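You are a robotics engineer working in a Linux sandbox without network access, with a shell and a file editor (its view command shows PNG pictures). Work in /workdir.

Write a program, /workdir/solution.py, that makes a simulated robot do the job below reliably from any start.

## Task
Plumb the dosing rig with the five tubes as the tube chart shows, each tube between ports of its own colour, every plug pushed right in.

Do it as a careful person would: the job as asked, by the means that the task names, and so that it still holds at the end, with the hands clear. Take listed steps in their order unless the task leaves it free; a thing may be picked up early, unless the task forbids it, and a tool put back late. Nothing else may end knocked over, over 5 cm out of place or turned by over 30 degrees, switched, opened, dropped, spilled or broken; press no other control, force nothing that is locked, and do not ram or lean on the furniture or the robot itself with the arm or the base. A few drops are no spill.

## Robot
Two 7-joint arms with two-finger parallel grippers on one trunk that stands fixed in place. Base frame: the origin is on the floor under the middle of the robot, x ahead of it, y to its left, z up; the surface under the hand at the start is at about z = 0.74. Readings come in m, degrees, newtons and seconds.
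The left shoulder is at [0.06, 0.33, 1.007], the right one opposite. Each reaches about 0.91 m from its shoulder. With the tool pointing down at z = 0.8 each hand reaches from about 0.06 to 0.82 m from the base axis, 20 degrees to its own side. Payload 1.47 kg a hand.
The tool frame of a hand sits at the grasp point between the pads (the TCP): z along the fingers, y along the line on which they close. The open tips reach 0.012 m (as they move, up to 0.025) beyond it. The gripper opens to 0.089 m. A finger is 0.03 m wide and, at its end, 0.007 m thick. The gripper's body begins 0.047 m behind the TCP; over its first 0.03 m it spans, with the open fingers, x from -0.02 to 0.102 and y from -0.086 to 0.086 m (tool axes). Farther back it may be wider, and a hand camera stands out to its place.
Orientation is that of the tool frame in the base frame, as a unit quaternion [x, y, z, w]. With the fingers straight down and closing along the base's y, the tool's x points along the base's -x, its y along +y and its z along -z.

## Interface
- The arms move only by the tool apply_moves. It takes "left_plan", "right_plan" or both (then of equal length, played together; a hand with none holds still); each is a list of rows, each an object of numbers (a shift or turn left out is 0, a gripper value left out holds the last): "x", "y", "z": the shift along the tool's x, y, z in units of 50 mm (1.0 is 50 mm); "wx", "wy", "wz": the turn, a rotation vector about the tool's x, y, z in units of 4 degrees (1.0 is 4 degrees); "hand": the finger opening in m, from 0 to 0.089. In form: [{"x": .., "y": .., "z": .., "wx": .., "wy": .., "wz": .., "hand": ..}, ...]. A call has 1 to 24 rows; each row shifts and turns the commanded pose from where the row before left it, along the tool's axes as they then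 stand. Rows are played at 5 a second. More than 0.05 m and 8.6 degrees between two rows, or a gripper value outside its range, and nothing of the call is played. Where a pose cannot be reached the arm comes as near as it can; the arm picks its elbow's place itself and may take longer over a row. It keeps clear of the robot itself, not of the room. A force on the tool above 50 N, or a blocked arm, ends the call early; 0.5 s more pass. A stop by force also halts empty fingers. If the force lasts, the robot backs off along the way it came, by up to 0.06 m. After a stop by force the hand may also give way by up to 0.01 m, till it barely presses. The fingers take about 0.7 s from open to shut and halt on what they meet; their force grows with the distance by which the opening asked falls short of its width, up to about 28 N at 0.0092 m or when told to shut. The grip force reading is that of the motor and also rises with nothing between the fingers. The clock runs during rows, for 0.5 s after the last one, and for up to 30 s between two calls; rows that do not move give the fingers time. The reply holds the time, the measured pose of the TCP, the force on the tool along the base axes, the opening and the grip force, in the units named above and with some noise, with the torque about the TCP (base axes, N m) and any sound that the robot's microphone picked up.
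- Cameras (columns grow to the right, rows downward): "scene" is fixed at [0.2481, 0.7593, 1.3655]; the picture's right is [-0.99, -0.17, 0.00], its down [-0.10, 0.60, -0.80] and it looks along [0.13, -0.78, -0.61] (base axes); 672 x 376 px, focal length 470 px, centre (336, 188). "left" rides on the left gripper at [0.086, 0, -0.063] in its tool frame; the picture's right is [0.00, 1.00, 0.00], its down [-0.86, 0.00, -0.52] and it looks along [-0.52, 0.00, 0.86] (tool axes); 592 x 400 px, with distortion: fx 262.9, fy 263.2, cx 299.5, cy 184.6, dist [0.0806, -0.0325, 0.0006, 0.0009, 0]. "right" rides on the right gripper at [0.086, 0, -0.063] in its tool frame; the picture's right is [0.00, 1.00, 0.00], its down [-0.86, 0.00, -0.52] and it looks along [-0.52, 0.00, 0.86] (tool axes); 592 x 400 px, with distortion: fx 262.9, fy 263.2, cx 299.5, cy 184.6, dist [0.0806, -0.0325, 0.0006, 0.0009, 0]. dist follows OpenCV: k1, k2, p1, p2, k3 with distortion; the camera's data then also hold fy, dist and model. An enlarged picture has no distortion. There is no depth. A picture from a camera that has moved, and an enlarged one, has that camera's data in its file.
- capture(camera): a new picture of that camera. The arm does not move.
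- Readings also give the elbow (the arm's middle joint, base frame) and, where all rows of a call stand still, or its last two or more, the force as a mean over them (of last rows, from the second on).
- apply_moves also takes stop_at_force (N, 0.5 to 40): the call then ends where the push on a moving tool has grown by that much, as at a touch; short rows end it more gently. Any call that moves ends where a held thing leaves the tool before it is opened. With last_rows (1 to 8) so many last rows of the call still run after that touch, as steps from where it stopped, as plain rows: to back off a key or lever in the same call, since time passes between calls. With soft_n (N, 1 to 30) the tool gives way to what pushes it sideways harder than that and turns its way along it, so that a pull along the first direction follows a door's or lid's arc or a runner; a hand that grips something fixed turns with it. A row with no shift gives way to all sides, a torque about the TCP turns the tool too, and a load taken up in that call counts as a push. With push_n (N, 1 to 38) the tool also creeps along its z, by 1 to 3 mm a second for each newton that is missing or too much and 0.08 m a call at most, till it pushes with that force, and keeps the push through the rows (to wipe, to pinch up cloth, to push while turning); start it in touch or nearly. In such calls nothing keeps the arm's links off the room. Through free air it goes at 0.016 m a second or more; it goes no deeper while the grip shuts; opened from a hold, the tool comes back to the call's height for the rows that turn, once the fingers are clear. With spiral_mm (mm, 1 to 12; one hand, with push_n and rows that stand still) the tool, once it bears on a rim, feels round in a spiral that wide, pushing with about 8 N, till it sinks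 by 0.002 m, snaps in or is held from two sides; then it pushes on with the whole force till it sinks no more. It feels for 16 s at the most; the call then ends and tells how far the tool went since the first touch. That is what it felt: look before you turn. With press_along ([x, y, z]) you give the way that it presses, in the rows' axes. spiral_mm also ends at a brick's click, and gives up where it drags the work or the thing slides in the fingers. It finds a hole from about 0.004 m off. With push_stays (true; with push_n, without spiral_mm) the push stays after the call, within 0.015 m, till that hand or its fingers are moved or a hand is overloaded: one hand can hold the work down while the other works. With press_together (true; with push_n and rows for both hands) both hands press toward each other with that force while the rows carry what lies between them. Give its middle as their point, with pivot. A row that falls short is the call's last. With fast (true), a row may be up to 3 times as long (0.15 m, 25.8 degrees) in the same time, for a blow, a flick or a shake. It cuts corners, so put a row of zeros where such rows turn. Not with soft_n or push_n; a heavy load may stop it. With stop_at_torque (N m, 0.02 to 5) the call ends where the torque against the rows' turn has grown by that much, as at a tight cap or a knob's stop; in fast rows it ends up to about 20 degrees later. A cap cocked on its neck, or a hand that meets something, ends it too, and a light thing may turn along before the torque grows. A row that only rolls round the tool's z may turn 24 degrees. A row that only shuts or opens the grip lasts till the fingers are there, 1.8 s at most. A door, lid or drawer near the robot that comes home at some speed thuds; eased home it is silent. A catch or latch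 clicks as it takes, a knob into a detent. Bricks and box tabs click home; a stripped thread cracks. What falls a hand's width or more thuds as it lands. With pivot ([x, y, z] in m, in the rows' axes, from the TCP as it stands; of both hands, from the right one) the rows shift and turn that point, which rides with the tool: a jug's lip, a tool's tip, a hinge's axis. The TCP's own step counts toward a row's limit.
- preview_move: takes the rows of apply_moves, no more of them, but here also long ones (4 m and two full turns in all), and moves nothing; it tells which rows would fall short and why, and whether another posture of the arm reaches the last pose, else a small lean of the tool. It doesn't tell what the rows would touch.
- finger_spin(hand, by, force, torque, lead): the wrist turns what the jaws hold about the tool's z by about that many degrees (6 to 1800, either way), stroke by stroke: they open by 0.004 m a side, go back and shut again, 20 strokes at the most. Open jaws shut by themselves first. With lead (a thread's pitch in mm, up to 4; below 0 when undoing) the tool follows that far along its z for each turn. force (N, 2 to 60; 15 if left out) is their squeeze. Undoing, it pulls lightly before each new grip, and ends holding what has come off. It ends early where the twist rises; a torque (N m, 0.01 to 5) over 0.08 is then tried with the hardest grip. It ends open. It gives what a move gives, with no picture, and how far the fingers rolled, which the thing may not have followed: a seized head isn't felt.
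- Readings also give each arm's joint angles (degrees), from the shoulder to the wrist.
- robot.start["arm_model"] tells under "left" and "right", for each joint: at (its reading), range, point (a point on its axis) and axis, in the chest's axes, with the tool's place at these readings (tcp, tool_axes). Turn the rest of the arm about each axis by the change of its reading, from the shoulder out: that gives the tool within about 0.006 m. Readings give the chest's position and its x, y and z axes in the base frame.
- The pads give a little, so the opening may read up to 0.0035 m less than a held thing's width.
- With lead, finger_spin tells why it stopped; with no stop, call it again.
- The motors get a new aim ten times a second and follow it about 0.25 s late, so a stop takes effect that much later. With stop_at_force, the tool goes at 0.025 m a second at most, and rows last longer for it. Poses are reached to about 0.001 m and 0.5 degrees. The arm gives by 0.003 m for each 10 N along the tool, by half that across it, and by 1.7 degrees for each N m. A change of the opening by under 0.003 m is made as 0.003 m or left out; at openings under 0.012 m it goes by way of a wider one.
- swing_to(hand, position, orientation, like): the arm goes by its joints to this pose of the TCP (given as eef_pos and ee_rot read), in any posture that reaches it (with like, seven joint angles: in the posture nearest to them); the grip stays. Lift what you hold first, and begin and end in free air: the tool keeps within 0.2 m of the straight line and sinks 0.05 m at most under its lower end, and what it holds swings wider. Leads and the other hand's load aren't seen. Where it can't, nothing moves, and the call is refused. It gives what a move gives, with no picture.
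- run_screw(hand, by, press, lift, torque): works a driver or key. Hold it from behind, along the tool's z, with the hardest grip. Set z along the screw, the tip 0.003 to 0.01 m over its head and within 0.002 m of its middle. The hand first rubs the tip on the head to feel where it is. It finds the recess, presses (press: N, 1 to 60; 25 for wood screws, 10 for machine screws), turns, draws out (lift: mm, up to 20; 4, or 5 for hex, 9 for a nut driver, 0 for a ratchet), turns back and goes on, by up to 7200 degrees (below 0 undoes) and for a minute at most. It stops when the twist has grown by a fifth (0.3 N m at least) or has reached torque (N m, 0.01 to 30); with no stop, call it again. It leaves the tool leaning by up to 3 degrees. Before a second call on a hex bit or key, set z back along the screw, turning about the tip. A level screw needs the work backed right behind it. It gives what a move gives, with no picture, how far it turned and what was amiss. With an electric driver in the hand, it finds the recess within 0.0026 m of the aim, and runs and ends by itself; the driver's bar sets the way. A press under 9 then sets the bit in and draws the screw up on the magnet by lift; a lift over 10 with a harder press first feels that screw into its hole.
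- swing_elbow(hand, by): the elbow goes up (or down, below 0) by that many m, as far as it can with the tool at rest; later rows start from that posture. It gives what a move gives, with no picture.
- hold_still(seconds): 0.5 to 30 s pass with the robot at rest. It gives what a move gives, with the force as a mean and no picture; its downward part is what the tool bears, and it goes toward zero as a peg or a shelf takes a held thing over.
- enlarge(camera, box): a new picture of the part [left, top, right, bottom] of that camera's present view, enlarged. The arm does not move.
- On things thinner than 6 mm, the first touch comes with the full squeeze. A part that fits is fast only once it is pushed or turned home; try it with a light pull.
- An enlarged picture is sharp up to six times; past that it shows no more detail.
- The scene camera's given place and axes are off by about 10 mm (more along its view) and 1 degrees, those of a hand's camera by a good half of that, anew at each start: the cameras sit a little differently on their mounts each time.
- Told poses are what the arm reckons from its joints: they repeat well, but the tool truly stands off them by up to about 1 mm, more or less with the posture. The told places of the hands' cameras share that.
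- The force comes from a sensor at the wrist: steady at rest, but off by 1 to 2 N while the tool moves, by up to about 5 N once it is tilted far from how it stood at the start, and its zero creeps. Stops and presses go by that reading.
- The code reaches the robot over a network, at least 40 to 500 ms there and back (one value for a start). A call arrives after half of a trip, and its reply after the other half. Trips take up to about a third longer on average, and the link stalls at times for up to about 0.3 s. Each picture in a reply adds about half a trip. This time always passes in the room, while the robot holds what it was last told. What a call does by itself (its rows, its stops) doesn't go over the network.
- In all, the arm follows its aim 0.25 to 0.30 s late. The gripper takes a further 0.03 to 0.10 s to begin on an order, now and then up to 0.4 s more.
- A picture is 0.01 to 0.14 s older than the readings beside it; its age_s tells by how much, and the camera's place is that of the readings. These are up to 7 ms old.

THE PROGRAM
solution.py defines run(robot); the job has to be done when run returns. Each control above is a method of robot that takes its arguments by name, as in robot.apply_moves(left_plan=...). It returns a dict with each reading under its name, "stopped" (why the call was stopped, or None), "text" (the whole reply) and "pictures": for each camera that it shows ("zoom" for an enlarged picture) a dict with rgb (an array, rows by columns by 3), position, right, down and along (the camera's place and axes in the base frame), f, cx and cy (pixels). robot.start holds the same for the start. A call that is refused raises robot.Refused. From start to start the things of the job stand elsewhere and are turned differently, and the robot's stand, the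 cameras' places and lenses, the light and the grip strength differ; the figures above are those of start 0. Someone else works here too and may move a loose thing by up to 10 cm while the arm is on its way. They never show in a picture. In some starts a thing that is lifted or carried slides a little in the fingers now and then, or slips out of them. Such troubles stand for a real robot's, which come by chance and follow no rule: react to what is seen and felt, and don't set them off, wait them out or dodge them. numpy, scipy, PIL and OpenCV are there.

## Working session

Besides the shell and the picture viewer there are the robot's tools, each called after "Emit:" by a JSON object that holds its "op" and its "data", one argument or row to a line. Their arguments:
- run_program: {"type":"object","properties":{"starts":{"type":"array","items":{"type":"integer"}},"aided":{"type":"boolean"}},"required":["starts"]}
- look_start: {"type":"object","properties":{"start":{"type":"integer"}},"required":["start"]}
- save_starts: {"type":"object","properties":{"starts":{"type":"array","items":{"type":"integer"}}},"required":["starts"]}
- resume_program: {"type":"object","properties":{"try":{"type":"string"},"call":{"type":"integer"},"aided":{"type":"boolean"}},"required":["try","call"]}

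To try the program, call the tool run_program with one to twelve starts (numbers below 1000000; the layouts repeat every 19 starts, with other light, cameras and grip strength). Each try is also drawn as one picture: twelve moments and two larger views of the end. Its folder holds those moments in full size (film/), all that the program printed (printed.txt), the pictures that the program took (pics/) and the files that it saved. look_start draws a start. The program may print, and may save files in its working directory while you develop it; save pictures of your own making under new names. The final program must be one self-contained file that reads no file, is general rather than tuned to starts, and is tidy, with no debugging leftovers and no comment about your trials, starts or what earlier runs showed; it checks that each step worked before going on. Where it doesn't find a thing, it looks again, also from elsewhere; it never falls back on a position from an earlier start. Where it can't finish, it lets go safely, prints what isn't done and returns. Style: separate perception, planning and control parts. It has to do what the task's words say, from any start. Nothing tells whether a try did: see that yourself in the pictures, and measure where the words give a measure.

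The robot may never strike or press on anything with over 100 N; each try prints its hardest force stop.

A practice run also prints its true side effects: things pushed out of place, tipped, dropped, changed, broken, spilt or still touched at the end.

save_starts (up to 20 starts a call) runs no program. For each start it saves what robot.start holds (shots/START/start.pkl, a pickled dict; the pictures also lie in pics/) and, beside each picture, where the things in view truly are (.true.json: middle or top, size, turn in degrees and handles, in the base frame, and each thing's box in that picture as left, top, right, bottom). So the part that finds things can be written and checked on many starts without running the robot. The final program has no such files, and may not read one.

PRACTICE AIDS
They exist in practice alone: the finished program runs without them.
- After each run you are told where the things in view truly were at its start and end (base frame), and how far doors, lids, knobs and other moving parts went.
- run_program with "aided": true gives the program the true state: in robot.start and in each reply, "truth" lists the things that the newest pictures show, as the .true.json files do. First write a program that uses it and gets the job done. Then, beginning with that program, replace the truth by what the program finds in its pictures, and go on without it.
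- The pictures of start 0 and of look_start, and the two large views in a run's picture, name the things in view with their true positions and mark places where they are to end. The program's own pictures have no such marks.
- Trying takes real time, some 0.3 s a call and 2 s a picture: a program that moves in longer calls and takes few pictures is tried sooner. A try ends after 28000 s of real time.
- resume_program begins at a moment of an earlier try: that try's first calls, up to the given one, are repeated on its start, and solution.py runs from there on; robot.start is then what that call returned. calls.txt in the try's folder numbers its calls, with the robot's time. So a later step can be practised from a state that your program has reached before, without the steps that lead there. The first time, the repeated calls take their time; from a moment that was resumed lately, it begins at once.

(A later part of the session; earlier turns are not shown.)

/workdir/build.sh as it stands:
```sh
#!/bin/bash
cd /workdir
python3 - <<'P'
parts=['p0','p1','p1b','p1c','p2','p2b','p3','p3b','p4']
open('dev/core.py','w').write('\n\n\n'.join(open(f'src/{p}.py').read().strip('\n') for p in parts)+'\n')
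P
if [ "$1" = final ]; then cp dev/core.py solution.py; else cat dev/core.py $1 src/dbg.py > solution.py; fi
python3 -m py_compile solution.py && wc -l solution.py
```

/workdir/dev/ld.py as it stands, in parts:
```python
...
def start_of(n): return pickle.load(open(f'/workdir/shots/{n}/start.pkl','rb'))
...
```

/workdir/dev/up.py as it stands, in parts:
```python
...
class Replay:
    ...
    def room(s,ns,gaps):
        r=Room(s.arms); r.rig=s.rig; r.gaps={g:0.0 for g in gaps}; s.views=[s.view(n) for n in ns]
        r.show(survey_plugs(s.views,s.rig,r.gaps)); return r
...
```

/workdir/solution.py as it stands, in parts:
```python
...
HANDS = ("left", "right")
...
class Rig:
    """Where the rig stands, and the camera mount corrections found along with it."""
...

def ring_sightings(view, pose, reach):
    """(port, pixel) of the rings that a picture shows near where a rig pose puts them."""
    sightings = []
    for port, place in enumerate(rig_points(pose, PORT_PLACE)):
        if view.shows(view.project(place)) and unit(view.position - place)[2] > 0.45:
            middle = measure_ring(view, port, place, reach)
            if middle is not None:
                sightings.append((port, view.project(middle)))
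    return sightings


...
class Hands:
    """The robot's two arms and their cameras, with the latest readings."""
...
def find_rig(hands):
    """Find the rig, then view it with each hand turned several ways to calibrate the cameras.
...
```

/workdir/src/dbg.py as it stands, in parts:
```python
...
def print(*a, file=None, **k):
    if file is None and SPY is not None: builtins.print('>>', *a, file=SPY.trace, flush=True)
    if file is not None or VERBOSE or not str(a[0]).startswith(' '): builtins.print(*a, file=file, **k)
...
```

Emit:
{"op": "run_program", "data": {
  "starts": [1012,7041,7033,7070,7034,7040,7020,7012,7061,7007,7028,7098]
}}

```text
start 1012: the program ran to its end; ended at 8 s after 2 calls; force stops 0; side effects: none; picture: runs/042_start1012/film.png
truly, at the start (base frame, m): green tube middle [0.381, 0.11, 0.743]; green tube plug middle [0.374, 0.267, 0.747], turned -178.0 degrees; green tube plug middle [0.389, -0.047, 0.747], turned 3.0 degrees; blue tube middle [0.438, 0.012, 0.743]; blue tube plug middle [0.443, 0.169, 0.747], turned 175.0 degrees; blue tube plug middle [0.434, -0.145, 0.747], turned 3.0 degrees; green tube middle [0.485, 0.149, 0.743]; green tube plug middle [0.498, 0.305, 0.747], turned 175.0 degrees; green tube plug middle [0.474, -0.008, 0.747], turned -4.0 degrees; blue tube middle [0.528, -0.02, 0.743]; blue tube plug middle [0.521, 0.137, 0.747], turned 179.0 degrees; blue tube plug middle [0.536, -0.177, 0.747], turned 7.0 degrees; yellow tube middle [0.549, 0.047, 0.743]; yellow tube plug middle [0.538, 0.204, 0.747], turned 177.0 degrees; yellow tube plug middle [0.56, -0.11, 0.747], turned 8.0 degrees; red carpet specimen middle [0.505, -0.48, 0.757], turned -88.0 degrees
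truly, at the end (base frame, m): green tube middle [0.381, 0.11, 0.743]; green tube plug middle [0.374, 0.267, 0.747], turned -178.0 degrees; green tube plug middle [0.389, -0.047, 0.747], turned 3.0 degrees; blue tube middle [0.438, 0.012, 0.743]; blue tube plug middle [0.443, 0.169, 0.747], turned 175.0 degrees; blue tube plug middle [0.434, -0.145, 0.747], turned 3.0 degrees; green tube middle [0.485, 0.149, 0.743]; green tube plug middle [0.498, 0.305, 0.747], turned 175.0 degrees; green tube plug middle [0.474, -0.008, 0.747], turned -4.0 degrees; blue tube middle [0.528, -0.02, 0.743]; blue tube plug middle [0.521, 0.137, 0.747], turned 179.0 degrees; blue tube plug middle [0.536, -0.177, 0.747], turned 7.0 degrees; yellow tube middle [0.549, 0.047, 0.743]; yellow tube plug middle [0.538, 0.204, 0.747], turned 177.0 degrees; yellow tube plug middle [0.56, -0.11, 0.747], turned 8.0 degrees
the job was given up: NameError("name 'rough_rig' is not defined")
not done: cleaner OUT has no plug; water OUT has no plug; pump IN green has no plug; pump IN blue has no plug; pump OUT green has no plug; pump OUT blue has no plug; mixer IN green has no plug; mixer IN blue has no plug; mixer OUT has no plug; spray IN has no plug

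start 7041: the program ran to its end; ended at 8 s after 2 calls; force stops 0; side effects: none; picture: runs/042_start7041/film.png
truly, at the start (base frame, m): green tube middle [0.395, 0.121, 0.743]; green tube plug middle [0.413, 0.277, 0.747], turned 173.0 degrees; green tube plug middle [0.379, -0.035, 0.747], turned -6.0 degrees; blue tube middle [0.401, 0.027, 0.743]; blue tube plug middle [0.414, 0.184, 0.747], turned 170.0 degrees; blue tube plug middle [0.388, -0.129, 0.747], turned 2.0 degrees; green tube middle [0.452, 0.112, 0.743]; green tube plug middle [0.45, 0.269, 0.747], turned -180.0 degrees; green tube plug middle [0.455, -0.045, 0.747], turned 2.0 degrees; blue tube middle [0.515, 0.007, 0.743]; blue tube plug middle [0.486, 0.161, 0.747], turned -173.0 degrees; blue tube plug middle [0.544, -0.147, 0.747], turned 15.0 degrees; yellow tube middle [0.536, 0.195, 0.743]; yellow tube plug middle [0.514, 0.351, 0.747], turned -179.0 degrees; yellow tube plug middle [0.558, 0.04, 0.747], turned 12.0 degrees; tube chart middle [0.891, -0.003, 0.873], turned -95.0 degrees
truly, at the end (base frame, m): green tube middle [0.395, 0.121, 0.743]; green tube plug middle [0.413, 0.277, 0.747], turned 173.0 degrees; green tube plug middle [0.379, -0.035, 0.747], turned -6.0 degrees; blue tube middle [0.401, 0.027, 0.743]; blue tube plug middle [0.414, 0.184, 0.747], turned 170.0 degrees; blue tube plug middle [0.388, -0.129, 0.747], turned 2.0 degrees; green tube middle [0.452, 0.112, 0.743]; green tube plug middle [0.45, 0.269, 0.747], turned -180.0 degrees; green tube plug middle [0.455, -0.045, 0.747], turned 2.0 degrees; blue tube middle [0.515, 0.007, 0.743]; blue tube plug middle [0.486, 0.161, 0.747], turned -173.0 degrees; blue tube plug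 middle [0.544, -0.147, 0.747], turned 15.0 degrees; yellow tube middle [0.536, 0.195, 0.743]; yellow tube plug middle [0.514, 0.351, 0.747], turned -179.0 degrees; yellow tube plug middle [0.558, 0.04, 0.747], turned 12.0 degrees
the job was given up: NameError("name 'rough_rig' is not defined")
not done: cleaner OUT has no plug; water OUT has no plug; pump IN green has no plug; pump IN blue has no plug; pump OUT green has no plug; pump OUT blue has no plug; mixer IN green has no plug; mixer IN blue has no plug; mixer OUT has no plug; spray IN has no plug

start 7033: the program ran to its end; ended at 7 s after 3 calls; force stops 0; side effects: none; picture: runs/042_start7033/film.png
truly, at the start (base frame, m): green tube middle [0.387, 0.109, 0.743]; green tube plug middle [0.379, 0.266, 0.747], turned -177.0 degrees; green tube plug middle [0.397, -0.048, 0.747], turned 4.0 degrees; blue tube middle [0.415, -0.008, 0.743]; blue tube plug middle [0.433, 0.148, 0.747], turned 169.0 degrees; blue tube plug middle [0.398, -0.164, 0.747], turned 0.0 degrees; green tube middle [0.469, 0.178, 0.743]; green tube plug middle [0.49, 0.334, 0.747], turned 172.0 degrees; green tube plug middle [0.451, 0.022, 0.747], turned -6.0 degrees; blue tube middle [0.522, -0.156, 0.743]; blue tube plug middle [0.516, 0.0, 0.747], turned 179.0 degrees; blue tube plug middle [0.528, -0.313, 0.747], turned 8.0 degrees; yellow tube middle [0.551, 0.155, 0.743]; yellow tube plug middle [0.552, 0.312, 0.747], turned 173.0 degrees; yellow tube plug middle [0.549, -0.002, 0.747], turned 4.0 degrees; white felt pad middle [0.58, -0.48, 0.755], turned -87.0 degrees
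truly, at the end (base frame, m): green tube middle [0.387, 0.109, 0.743]; green tube plug middle [0.379, 0.266, 0.747], turned -177.0 degrees; green tube plug middle [0.397, -0.048, 0.747], turned 4.0 degrees; blue tube middle [0.415, -0.008, 0.743]; blue tube plug middle [0.433, 0.148, 0.747], turned 169.0 degrees; blue tube plug middle [0.398, -0.164, 0.747], turned 0.0 degrees; green tube middle [0.469, 0.178, 0.743]; green tube plug middle [0.49, 0.334, 0.747], turned 172.0 degrees; green tube plug middle [0.451, 0.022, 0.747], turned -6.0 degrees; blue tube middle [0.522, -0.156, 0.743]; blue tube plug middle [0.516, 0.0, 0.747], turned 179.0 degrees; blue tube plug middle [0.528, -0.313, 0.747], turned 8.0 degrees; yellow tube middle [0.551, 0.155, 0.743]; yellow tube plug middle [0.552, 0.312, 0.747], turned 173.0 degrees; yellow tube plug middle [0.549, -0.002, 0.747], turned 4.0 degrees
the job was given up: NameError("name 'rough_rig' is not defined")
not done: cleaner OUT has no plug; water OUT has no plug; pump IN green has no plug; pump IN blue has no plug; pump OUT green has no plug; pump OUT blue has no plug; mixer IN green has no plug; mixer IN blue has no plug; mixer OUT has no plug; spray IN has no plug

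start 7070: the program ran to its end; ended at 6 s after 2 calls; force stops 0; side effects: none; picture: runs/042_start7070/film.png
truly, at the start (base frame, m): green tube middle [0.281, 0.056, 0.743]; green tube plug middle [0.218, 0.199, 0.747], turned -151.0 degrees; green tube plug middle [0.326, -0.094, 0.747], turned 13.0 degrees; blue tube middle [0.275, -0.098, 0.743]; blue tube plug middle [0.265, 0.059, 0.747], turned 178.0 degrees; blue tube plug middle [0.285, -0.255, 0.747], turned 11.0 degrees; green tube middle [0.257, 0.105, 0.745]; green tube plug middle [0.339, 0.238, 0.747], turned -38.0 degrees; blue tube middle [0.363, 0.034, 0.743]; blue tube plug middle [0.345, 0.19, 0.747], turned -179.0 degrees; blue tube plug middle [0.382, -0.122, 0.747], turned 17.0 degrees; yellow tube middle [0.402, 0.139, 0.743]; yellow tube plug middle [0.421, 0.295, 0.747], turned 153.0 degrees; yellow tube plug middle [0.389, -0.017, 0.747], turned 5.0 degrees; purple carpet specimen middle [0.36, 0.525, 0.745], turned -92.0 degrees; tube chart middle [0.69, 0.148, 0.873], turned -80.0 degrees
truly, at the end (base frame, m): green tube middle [0.281, 0.056, 0.743]; green tube plug middle [0.218, 0.199, 0.747], turned -151.0 degrees; green tube middle [0.257, 0.105, 0.745]; green tube plug middle [0.339, 0.238, 0.747], turned -38.0 degrees; blue tube middle [0.363, 0.034, 0.743]; blue tube plug middle [0.345, 0.19, 0.747], turned -179.0 degrees; blue tube plug middle [0.382, -0.122, 0.747], turned 17.0 degrees; yellow tube middle [0.402, 0.139, 0.743]; yellow tube plug middle [0.421, 0.295, 0.747], turned 153.0 degrees; yellow tube plug middle [0.389, -0.017, 0.747], turned 5.0 degrees; pressure bar middle [0.28, -0.595, 0.754], turned -88.0 degrees; hold-down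 frame middle [0.263, 0.54, 0.744], turned -89.0 degrees; blue ring weight middle [0.35, 0.685, 0.751], turned -90.0 degrees; purple carpet specimen middle [0.36, 0.525, 0.745], turned -92.0 degrees
the job was given up: NameError("name 'rough_rig' is not defined")
not done: cleaner OUT has no plug; water OUT has no plug; pump IN green has no plug; pump IN blue has no plug; pump OUT green has no plug; pump OUT blue has no plug; mixer IN green has no plug; mixer IN blue has no plug; mixer OUT has no plug; spray IN has no plug

start 7034: the program ran to its end; ended at 7 s after 2 calls; force stops 0; side effects: none; picture: runs/042_start7034/film.png
truly, at the start (base frame, m): green tube middle [0.238, 0.124, 0.743]; green tube plug middle [0.263, 0.279, 0.747], turned 170.0 degrees; green tube plug middle [0.215, -0.031, 0.747], turned -8.0 degrees; blue tube middle [0.266, 0.009, 0.743]; blue tube plug middle [0.259, 0.165, 0.747], turned 178.0 degrees; blue tube plug middle [0.274, -0.148, 0.747], turned 9.0 degrees; green tube middle [0.302, 0.214, 0.743]; green tube plug middle [0.309, 0.37, 0.747], turned 177.0 degrees; green tube plug middle [0.297, 0.057, 0.747], turned -1.0 degrees; blue tube middle [0.361, -0.02, 0.743]; blue tube plug middle [0.366, 0.137, 0.747], turned 175.0 degrees; blue tube plug middle [0.357, -0.177, 0.747], turned 3.0 degrees; yellow tube middle [0.427, 0.069, 0.743]; yellow tube plug middle [0.423, 0.226, 0.747], turned 175.0 degrees; yellow tube plug middle [0.432, -0.087, 0.747], turned 6.0 degrees; tube chart middle [0.722, 0.167, 0.873], turned -86.0 degrees
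truly, at the end (base frame, m): green tube middle [0.238, 0.124, 0.743]; green tube plug middle [0.263, 0.279, 0.747], turned 170.0 degrees; green tube plug middle [0.215, -0.031, 0.747], turned -8.0 degrees; blue tube middle [0.266, 0.009, 0.743]; blue tube plug middle [0.259, 0.165, 0.747], turned 178.0 degrees; blue tube plug middle [0.274, -0.148, 0.747], turned 9.0 degrees; green tube middle [0.302, 0.214, 0.743]; green tube plug middle [0.309, 0.37, 0.747], turned 177.0 degrees; green tube plug middle [0.297, 0.057, 0.747], turned -1.0 degrees; blue tube middle [0.361, -0.02, 0.743]; blue tube plug middle [0.366, 0.137, 0.747], turned 175.0 degrees; blue tube plug middle [0.357, -0.177, 0.747], turned 3.0 degrees; yellow tube middle [0.427, 0.069, 0.743]; yellow tube plug middle [0.423, 0.226, 0.747], turned 175.0 degrees; yellow tube plug middle [0.432, -0.087, 0.747], turned 6.0 degrees; pressure bar middle [0.28, -0.595, 0.754], turned -88.0 degrees
the job was given up: NameError("name 'rough_rig' is not defined")
not done: cleaner OUT has no plug; water OUT has no plug; pump IN green has no plug; pump IN blue has no plug; pump OUT green has no plug; pump OUT blue has no plug; mixer IN green has no plug; mixer IN blue has no plug; mixer OUT has no plug; spray IN has no plug

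start 7040: the program ran to its end; ended at 8 s after 2 calls; force stops 0; side effects: none; picture: runs/042_start7040/film.png
truly, at the start (base frame, m): green tube middle [0.324, 0.116, 0.743]; green tube plug middle [0.314, 0.272, 0.747], turned -176.0 degrees; green tube plug middle [0.337, -0.041, 0.747], turned 5.0 degrees; blue tube middle [0.374, -0.032, 0.743]; blue tube plug middle [0.382, 0.125, 0.747], turned 172.0 degrees; blue tube plug middle [0.366, -0.189, 0.747], turned 4.0 degrees; green tube middle [0.403, 0.159, 0.743]; green tube plug middle [0.407, 0.316, 0.747], turned 178.0 degrees; green tube plug middle [0.402, 0.002, 0.747], turned 0.0 degrees; blue tube middle [0.452, 0.023, 0.743]; blue tube plug middle [0.435, 0.179, 0.747], turned -178.0 degrees; blue tube plug middle [0.47, -0.133, 0.747], turned 12.0 degrees; yellow tube middle [0.494, 0.186, 0.743]; yellow tube plug middle [0.517, 0.341, 0.747], turned 164.0 degrees; yellow tube plug middle [0.471, 0.031, 0.747], turned -4.0 degrees; purple carpet specimen middle [0.46, 0.525, 0.745], turned -92.0 degrees
truly, at the end (base frame, m): green tube middle [0.324, 0.116, 0.743]; green tube plug middle [0.314, 0.272, 0.747], turned -176.0 degrees; green tube plug middle [0.337, -0.041, 0.747], turned 5.0 degrees; blue tube middle [0.374, -0.032, 0.743]; blue tube plug middle [0.382, 0.125, 0.747], turned 172.0 degrees; blue tube plug middle [0.366, -0.189, 0.747], turned 4.0 degrees; green tube middle [0.403, 0.159, 0.743]; green tube plug middle [0.407, 0.316, 0.747], turned 178.0 degrees; green tube plug middle [0.402, 0.002, 0.747], turned 0.0 degrees; blue tube middle [0.452, 0.023, 0.743]; blue tube plug middle [0.435, 0.179, 0.747], turned -178.0 degrees; blue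 tube plug middle [0.47, -0.133, 0.747], turned 12.0 degrees; yellow tube middle [0.494, 0.186, 0.743]; yellow tube plug middle [0.517, 0.341, 0.747], turned 164.0 degrees; yellow tube plug middle [0.471, 0.031, 0.747], turned -4.0 degrees; hold-down frame middle [0.363, 0.54, 0.744], turned -89.0 degrees
the job was given up: NameError("name 'rough_rig' is not defined")
not done: cleaner OUT has no plug; water OUT has no plug; pump IN green has no plug; pump IN blue has no plug; pump OUT green has no plug; pump OUT blue has no plug; mixer IN green has no plug; mixer IN blue has no plug; mixer OUT has no plug; spray IN has no plug

start 7020: the program ran to its end; ended at 8 s after 2 calls; force stops 0; side effects: none; picture: runs/042_start7020/film.png
truly, at the start (base frame, m): green tube middle [0.414, 0.028, 0.744]; green tube plug middle [0.39, 0.182, 0.747], turned -176.0 degrees; green tube plug middle [0.461, -0.122, 0.747], turned 20.0 degrees; blue tube middle [0.422, -0.078, 0.744]; blue tube plug middle [0.453, 0.071, 0.752], turned 66.0 degrees; blue tube plug middle [0.446, -0.23, 0.747], turned -162.0 degrees; green tube middle [0.452, 0.12, 0.743]; green tube plug middle [0.429, 0.275, 0.747], turned 179.0 degrees; green tube plug middle [0.476, -0.035, 0.747], turned 18.0 degrees; blue tube middle [0.497, -0.045, 0.743]; blue tube plug middle [0.501, 0.112, 0.747], turned 174.0 degrees; blue tube plug middle [0.494, -0.202, 0.747], turned 5.0 degrees; yellow tube middle [0.551, 0.143, 0.743]; yellow tube plug middle [0.56, 0.3, 0.747], turned 170.0 degrees; yellow tube plug middle [0.542, -0.014, 0.747], turned 1.0 degrees; red carpet specimen middle [0.505, -0.43, 0.757], turned -88.0 degrees
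truly, at the end (base frame, m): green tube middle [0.414, 0.028, 0.744]; green tube plug middle [0.39, 0.182, 0.747], turned -176.0 degrees; green tube plug middle [0.461, -0.122, 0.747], turned 20.0 degrees; blue tube middle [0.422, -0.078, 0.744]; blue tube plug middle [0.453, 0.071, 0.752], turned 66.0 degrees; blue tube plug middle [0.446, -0.23, 0.747], turned -162.0 degrees; green tube middle [0.452, 0.12, 0.743]; green tube plug middle [0.429, 0.275, 0.747], turned 179.0 degrees; green tube plug middle [0.476, -0.035, 0.747], turned 18.0 degrees; blue tube middle [0.497, -0.045, 0.743]; blue tube plug middle [0.501, 0.112, 0.747], turned 174.0 degrees; blue tube plug middle [0.494, -0.202, 0.747], turned 5.0 degrees; yellow tube middle [0.551, 0.143, 0.743]; yellow tube plug middle [0.56, 0.3, 0.747], turned 170.0 degrees; yellow tube plug middle [0.542, -0.014, 0.747], turned 1.0 degrees
the job was given up: NameError("name 'rough_rig' is not defined")
not done: cleaner OUT has no plug; water OUT has no plug; pump IN green has no plug; pump IN blue has no plug; pump OUT green has no plug; pump OUT blue has no plug; mixer IN green has no plug; mixer IN blue has no plug; mixer OUT has no plug; spray IN has no plug

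start 7012: the program ran to its end; ended at 8 s after 2 calls; force stops 0; side effects: none; picture: runs/042_start7012/film.png
truly, at the start (base frame, m): green tube middle [0.297, -0.027, 0.743]; green tube plug middle [0.314, 0.13, 0.748], turned 168.0 degrees; green tube plug middle [0.28, -0.183, 0.748], turned -2.0 degrees; blue tube middle [0.391, -0.12, 0.745]; blue tube plug middle [0.316, 0.017, 0.747], turned 26.0 degrees; blue tube plug middle [0.459, -0.261, 0.748], turned -156.0 degrees; green tube middle [0.366, 0.033, 0.745]; green tube plug middle [0.39, 0.188, 0.747], turned -9.0 degrees; green tube plug middle [0.334, -0.121, 0.748], turned -175.0 degrees; blue tube middle [0.379, -0.194, 0.743]; blue tube plug middle [0.424, -0.044, 0.747], turned 160.0 degrees; blue tube plug middle [0.35, -0.349, 0.747], turned -8.0 degrees; yellow tube middle [0.361, -0.081, 0.749]; yellow tube plug middle [0.423, 0.063, 0.747], turned 157.0 degrees; yellow tube plug middle [0.315, -0.231, 0.747], turned -17.0 degrees; tube chart middle [0.736, 0.0, 0.873], turned -101.0 degrees
truly, at the end (base frame, m): green tube middle [0.297, -0.027, 0.743]; green tube plug middle [0.314, 0.13, 0.748], turned 168.0 degrees; green tube plug middle [0.28, -0.183, 0.748], turned -2.0 degrees; blue tube middle [0.391, -0.12, 0.745]; blue tube plug middle [0.316, 0.017, 0.747], turned 26.0 degrees; blue tube plug middle [0.459, -0.261, 0.748], turned -156.0 degrees; green tube middle [0.366, 0.033, 0.745]; green tube plug middle [0.39, 0.188, 0.747], turned -9.0 degrees; green tube plug middle [0.334, -0.121, 0.748], turned -175.0 degrees; blue tube middle [0.379, -0.194, 0.743]; blue tube plug middle [0.424, -0.044, 0.747], turned 160.0 degrees; blue tube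 plug middle [0.35, -0.349, 0.747], turned -8.0 degrees; yellow tube middle [0.361, -0.081, 0.749]; yellow tube plug middle [0.423, 0.063, 0.747], turned 157.0 degrees; yellow tube plug middle [0.315, -0.231, 0.747], turned -17.0 degrees; pressure bar middle [0.33, -0.745, 0.754], turned -88.0 degrees
the job was given up: NameError("name 'rough_rig' is not defined")
not done: cleaner OUT has no plug; water OUT has no plug; pump IN green has no plug; pump IN blue has no plug; pump OUT green has no plug; pump OUT blue has no plug; mixer IN green has no plug; mixer IN blue has no plug; mixer OUT has no plug; spray IN has no plug

start 7061: the program ran to its end; ended at 8 s after 2 calls; force stops 0; side effects: none; picture: runs/042_start7061/film.png
truly, at the start (base frame, m): green tube middle [0.239, 0.269, 0.743]; green tube plug middle [0.251, 0.426, 0.747], turned 176.0 degrees; green tube plug middle [0.23, 0.112, 0.747], turned -3.0 degrees; blue tube middle [0.312, -0.059, 0.743]; blue tube plug middle [0.282, 0.095, 0.747], turned -163.0 degrees; blue tube plug middle [0.318, -0.215, 0.747], turned -2.0 degrees; green tube middle [0.343, 0.163, 0.743]; green tube plug middle [0.348, 0.32, 0.747], turned 177.0 degrees; green tube plug middle [0.335, 0.006, 0.747], turned -5.0 degrees; blue tube middle [0.357, 0.068, 0.743]; blue tube plug middle [0.36, 0.225, 0.747], turned 174.0 degrees; blue tube plug middle [0.354, -0.089, 0.747], turned 6.0 degrees; yellow tube middle [0.39, 0.205, 0.743]; yellow tube plug middle [0.383, 0.362, 0.747], turned 176.0 degrees; yellow tube plug middle [0.398, 0.048, 0.747], turned 7.0 degrees; tube chart middle [0.697, 0.011, 0.873], turned -97.0 degrees
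truly, at the end (base frame, m): green tube middle [0.239, 0.269, 0.743]; green tube plug middle [0.251, 0.426, 0.747], turned 176.0 degrees; green tube plug middle [0.23, 0.112, 0.747], turned -3.0 degrees; blue tube middle [0.312, -0.059, 0.743]; blue tube plug middle [0.282, 0.095, 0.747], turned -163.0 degrees; blue tube plug middle [0.318, -0.215, 0.747], turned -2.0 degrees; green tube middle [0.343, 0.163, 0.743]; green tube plug middle [0.348, 0.32, 0.747], turned 177.0 degrees; green tube plug middle [0.335, 0.006, 0.747], turned -5.0 degrees; blue tube middle [0.357, 0.068, 0.743]; blue tube plug middle [0.36, 0.225, 0.747], turned 174.0 degrees; blue tube plug middle [0.354, -0.089, 0.747], turned 6.0 degrees; yellow tube middle [0.39, 0.205, 0.743]; yellow tube plug middle [0.383, 0.362, 0.747], turned 176.0 degrees; yellow tube plug middle [0.398, 0.048, 0.747], turned 7.0 degrees; hold-down frame middle [0.263, 0.59, 0.744], turned -89.0 degrees
the job was given up: NameError("name 'rough_rig' is not defined")
not done: cleaner OUT has no plug; water OUT has no plug; pump IN green has no plug; pump IN blue has no plug; pump OUT green has no plug; pump OUT blue has no plug; mixer IN green has no plug; mixer IN blue has no plug; mixer OUT has no plug; spray IN has no plug

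start 7007: the program ran to its end; ended at 9 s after 2 calls; force stops 0; side effects: none; picture: runs/042_start7007/film.png
truly, at the start (base frame, m): green tube middle [0.306, 0.008, 0.743]; green tube plug middle [0.34, 0.162, 0.747], turned 165.0 degrees; green tube plug middle [0.277, -0.146, 0.747], turned -11.0 degrees; blue tube middle [0.432, -0.003, 0.743]; blue tube plug middle [0.421, 0.153, 0.747], turned 177.0 degrees; blue tube plug middle [0.443, -0.16, 0.747], turned 8.0 degrees; green tube middle [0.389, 0.099, 0.743]; green tube plug middle [0.405, 0.255, 0.747], turned 173.0 degrees; green tube plug middle [0.374, -0.057, 0.747], turned -4.0 degrees; blue tube middle [0.352, -0.075, 0.743]; blue tube plug middle [0.357, 0.082, 0.747], turned 175.0 degrees; blue tube plug middle [0.364, -0.231, 0.747], turned 7.0 degrees; yellow tube middle [0.447, 0.083, 0.745]; yellow tube plug middle [0.461, 0.239, 0.747], turned -5.0 degrees; yellow tube plug middle [0.42, -0.072, 0.748], turned -177.0 degrees; tube chart middle [0.75, 0.036, 0.873], turned -79.0 degrees
truly, at the end (base frame, m): green tube middle [0.306, 0.008, 0.743]; green tube plug middle [0.34, 0.162, 0.747], turned 165.0 degrees; green tube plug middle [0.277, -0.146, 0.747], turned -11.0 degrees; blue tube middle [0.432, -0.003, 0.743]; blue tube plug middle [0.421, 0.153, 0.747], turned 177.0 degrees; blue tube plug middle [0.443, -0.16, 0.747], turned 8.0 degrees; green tube middle [0.389, 0.099, 0.743]; green tube plug middle [0.405, 0.255, 0.747], turned 173.0 degrees; green tube plug middle [0.374, -0.057, 0.747], turned -4.0 degrees; blue tube middle [0.352, -0.075, 0.743]; blue tube plug middle [0.357, 0.082, 0.747], turned 175.0 degrees; blue tube plug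 middle [0.364, -0.231, 0.747], turned 7.0 degrees; yellow tube middle [0.447, 0.083, 0.745]; yellow tube plug middle [0.461, 0.239, 0.747], turned -5.0 degrees; yellow tube plug middle [0.42, -0.072, 0.748], turned -177.0 degrees; pressure bar middle [0.33, -0.645, 0.754], turned -88.0 degrees
the job was given up: NameError("name 'rough_rig' is not defined")
not done: cleaner OUT has no plug; water OUT has no plug; pump IN green has no plug; pump IN blue has no plug; pump OUT green has no plug; pump OUT blue has no plug; mixer IN green has no plug; mixer IN blue has no plug; mixer OUT has no plug; spray IN has no plug

start 7028: the program ran to its end; ended at 8 s after 2 calls; force stops 0; side effects: none; picture: runs/042_start7028/film.png
truly, at the start (base frame, m): green tube middle [0.262, 0.039, 0.743]; green tube plug middle [0.278, 0.195, 0.747], turned 174.0 degrees; green tube plug middle [0.248, -0.117, 0.747], turned -5.0 degrees; blue tube middle [0.281, -0.09, 0.743]; blue tube plug middle [0.291, 0.066, 0.747], turned 172.0 degrees; blue tube plug middle [0.272, -0.247, 0.747], turned 2.0 degrees; green tube middle [0.333, 0.118, 0.743]; green tube plug middle [0.367, 0.271, 0.747], turned 167.0 degrees; green tube plug middle [0.301, -0.036, 0.747], turned -11.0 degrees; blue tube middle [0.367, -0.042, 0.744]; blue tube plug middle [0.393, 0.112, 0.747], turned -17.0 degrees; blue tube plug middle [0.366, -0.198, 0.747], turned -175.0 degrees; yellow tube middle [0.402, 0.112, 0.743]; yellow tube plug middle [0.432, 0.266, 0.747], turned 169.0 degrees; yellow tube plug middle [0.374, -0.042, 0.747], turned -10.0 degrees; tube chart middle [0.697, -0.178, 0.873], turned -95.0 degrees
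truly, at the end (base frame, m): green tube middle [0.262, 0.039, 0.743]; green tube plug middle [0.278, 0.195, 0.747], turned 174.0 degrees; green tube plug middle [0.248, -0.117, 0.747], turned -5.0 degrees; blue tube middle [0.281, -0.09, 0.743]; blue tube plug middle [0.291, 0.066, 0.747], turned 172.0 degrees; blue tube plug middle [0.272, -0.247, 0.747], turned 2.0 degrees; green tube middle [0.333, 0.118, 0.743]; green tube plug middle [0.367, 0.271, 0.747], turned 167.0 degrees; green tube plug middle [0.301, -0.036, 0.747], turned -11.0 degrees; blue tube middle [0.367, -0.042, 0.744]; blue tube plug middle [0.393, 0.112, 0.747], turned -17.0 degrees; blue tube plug middle [0.366, -0.198, 0.747], turned -175.0 degrees; yellow tube middle [0.402, 0.112, 0.743]; yellow tube plug middle [0.432, 0.266, 0.747], turned 169.0 degrees; yellow tube plug middle [0.374, -0.042, 0.747], turned -10.0 degrees; pressure bar middle [0.28, -0.695, 0.754], turned -88.0 degrees
the job was given up: NameError("name 'rough_rig' is not defined")
not done: cleaner OUT has no plug; water OUT has no plug; pump IN green has no plug; pump IN blue has no plug; pump OUT green has no plug; pump OUT blue has no plug; mixer IN green has no plug; mixer IN blue has no plug; mixer OUT has no plug; spray IN has no plug

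start 7098: the program ran to its end; ended at 7 s after 2 calls; force stops 0; side effects: none; picture: runs/042_start7098/film.png
truly, at the start (base frame, m): green tube middle [0.395, 0.121, 0.743]; green tube plug middle [0.413, 0.277, 0.747], turned 173.0 degrees; green tube plug middle [0.379, -0.035, 0.747], turned -6.0 degrees; blue tube middle [0.401, 0.027, 0.743]; blue tube plug middle [0.414, 0.184, 0.747], turned 170.0 degrees; blue tube plug middle [0.388, -0.129, 0.747], turned 2.0 degrees; green tube middle [0.452, 0.112, 0.743]; green tube plug middle [0.45, 0.269, 0.747], turned -180.0 degrees; green tube plug middle [0.455, -0.045, 0.747], turned 2.0 degrees; blue tube middle [0.515, 0.007, 0.743]; blue tube plug middle [0.486, 0.161, 0.747], turned -173.0 degrees; blue tube plug middle [0.544, -0.147, 0.747], turned 15.0 degrees; yellow tube middle [0.536, 0.195, 0.743]; yellow tube plug middle [0.514, 0.351, 0.747], turned -179.0 degrees; yellow tube plug middle [0.558, 0.04, 0.747], turned 12.0 degrees
truly, at the end (base frame, m): green tube middle [0.395, 0.121, 0.743]; green tube plug middle [0.413, 0.277, 0.747], turned 173.0 degrees; green tube plug middle [0.379, -0.035, 0.747], turned -6.0 degrees; blue tube middle [0.401, 0.027, 0.743]; blue tube plug middle [0.414, 0.184, 0.747], turned 170.0 degrees; blue tube plug middle [0.388, -0.129, 0.747], turned 2.0 degrees; green tube middle [0.452, 0.112, 0.743]; green tube plug middle [0.45, 0.269, 0.747], turned -180.0 degrees; green tube plug middle [0.455, -0.045, 0.747], turned 2.0 degrees; blue tube middle [0.515, 0.007, 0.743]; blue tube plug middle [0.486, 0.161, 0.747], turned -173.0 degrees; blue tube plug middle [0.544, -0.147, 0.747], turned 15.0 degrees; yellow tube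 middle [0.536, 0.195, 0.743]; yellow tube plug middle [0.514, 0.351, 0.747], turned -179.0 degrees; yellow tube plug middle [0.558, 0.04, 0.747], turned 12.0 degrees
the job was given up: NameError("name 'rough_rig' is not defined")
not done: cleaner OUT has no plug; water OUT has no plug; pump IN green has no plug; pump IN blue has no plug; pump OUT green has no plug; pump OUT blue has no plug; mixer IN green has no plug; mixer IN blue has no plug; mixer OUT has no plug; spray IN has no plug
```

```bash
cd /workdir && grep -n "def ring_sightings" src/*.py; python3 - <<'P'
import glob
f=[f for f in glob.glob('src/p*.py') if 'def ring_sightings' in open(f).read()][0]
s=open(f).read()
old='def ring_sightings(view, pose, reach):'
assert s.count(old)==1
s=s.replace(old,'''def rough_rig(views):
    """The rig as some pictures show it from the cameras' told places, or None."""
    known = [guess for guess in map(guess_rig, views) if guess is not None]
    return Rig(np.median(known, axis=0), dict.fromkeys(HANDS, np.zeros(6))) if known else None


'''+old)
open(f,'w').write(s)
P
cat > dev/lint.py <<'P'
import symtable,builtins,ast,sys,re
src=open('/workdir/solution.py').read()
top=symtable.symtable(src,'s','exec')
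defined={s.get_name() for s in top.get_symbols() if s.is_assigned() or s.is_imported() or s.is_namespace()}
used=set()
def walk(t):
    for s in t.get_symbols():
        if s.is_referenced() and (s.is_global() or t is top): used.add(s.get_name())
    for c in t.get_children(): walk(c)
walk(top)
print('undefined:',sorted(used-defined-set(dir(builtins))),'unused:',sorted(defined-used-{'run'}))
tree=ast.parse(src); attrs={n.attr for n in ast.walk(tree) if isinstance(n,ast.Attribute)}
print('unused methods:',[f.name for c in tree.body if isinstance(c,ast.ClassDef) for f in c.body if isinstance(f,ast.FunctionDef) and f.name not in attrs and not f.name.startswith('__')])
print('long lines:',[i+1 for i,l in enumerate(src.split('\n')) if len(l)>120])
P
echo 'python3 dev/lint.py' >> build.sh; ./build.sh final; diff old/solution_036.py solution.py | grep -c . 
cd dev; cat > t65.py <<'P'
from ld import *
class Stop(BaseException): pass
class Fake:
    class Refused(Exception): pass
    def __init__(s,n): s.start=start_of(n)
    def __getattr__(s,name):
        def f(**a): raise Stop(name)
        return f
for n in (1012,7041,7033,7070,7034,7040,7020,7012,7061,7007,7028,7098):
    h=Hands(Fake(n))
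    try: find_rig(h)
    except Stop as e: print(n,h.room.rig.pose,'first call',e)
P
python3 t65.py
```

```text
src/p1b.py:28:def ring_sightings(view, pose, reach):
2286 solution.py
undefined: [] unused: []
unused methods: []
long lines: []
108
1012 [0.612  0.0486 0.74   0.    ] first call swing_to
7041 [ 0.6301  0.0963  0.74   -0.0175] first call swing_to
7033 [0.6217 0.0519 0.74   0.    ] first call swing_to
7070 [ 0.4775  0.0954  0.74   -0.0087] first call swing_to
7034 [0.4786 0.0985 0.74   0.    ] first call swing_to
7040 [0.5739 0.0994 0.74   0.0087] first call swing_to
7020 [ 0.6334  0.0885  0.74   -0.0087] first call swing_to
7012 [ 0.529  -0.0603  0.74    0.    ] first call swing_to
7061 [0.4791 0.1514 0.74   0.    ] first call swing_to
7007 [0.5192 0.0396 0.74   0.0175] first call swing_to
7028 [ 0.4755 -0.0054  0.74    0.    ] first call swing_to
7098 [0.612  0.0877 0.74   0.0175] first call swing_to
```

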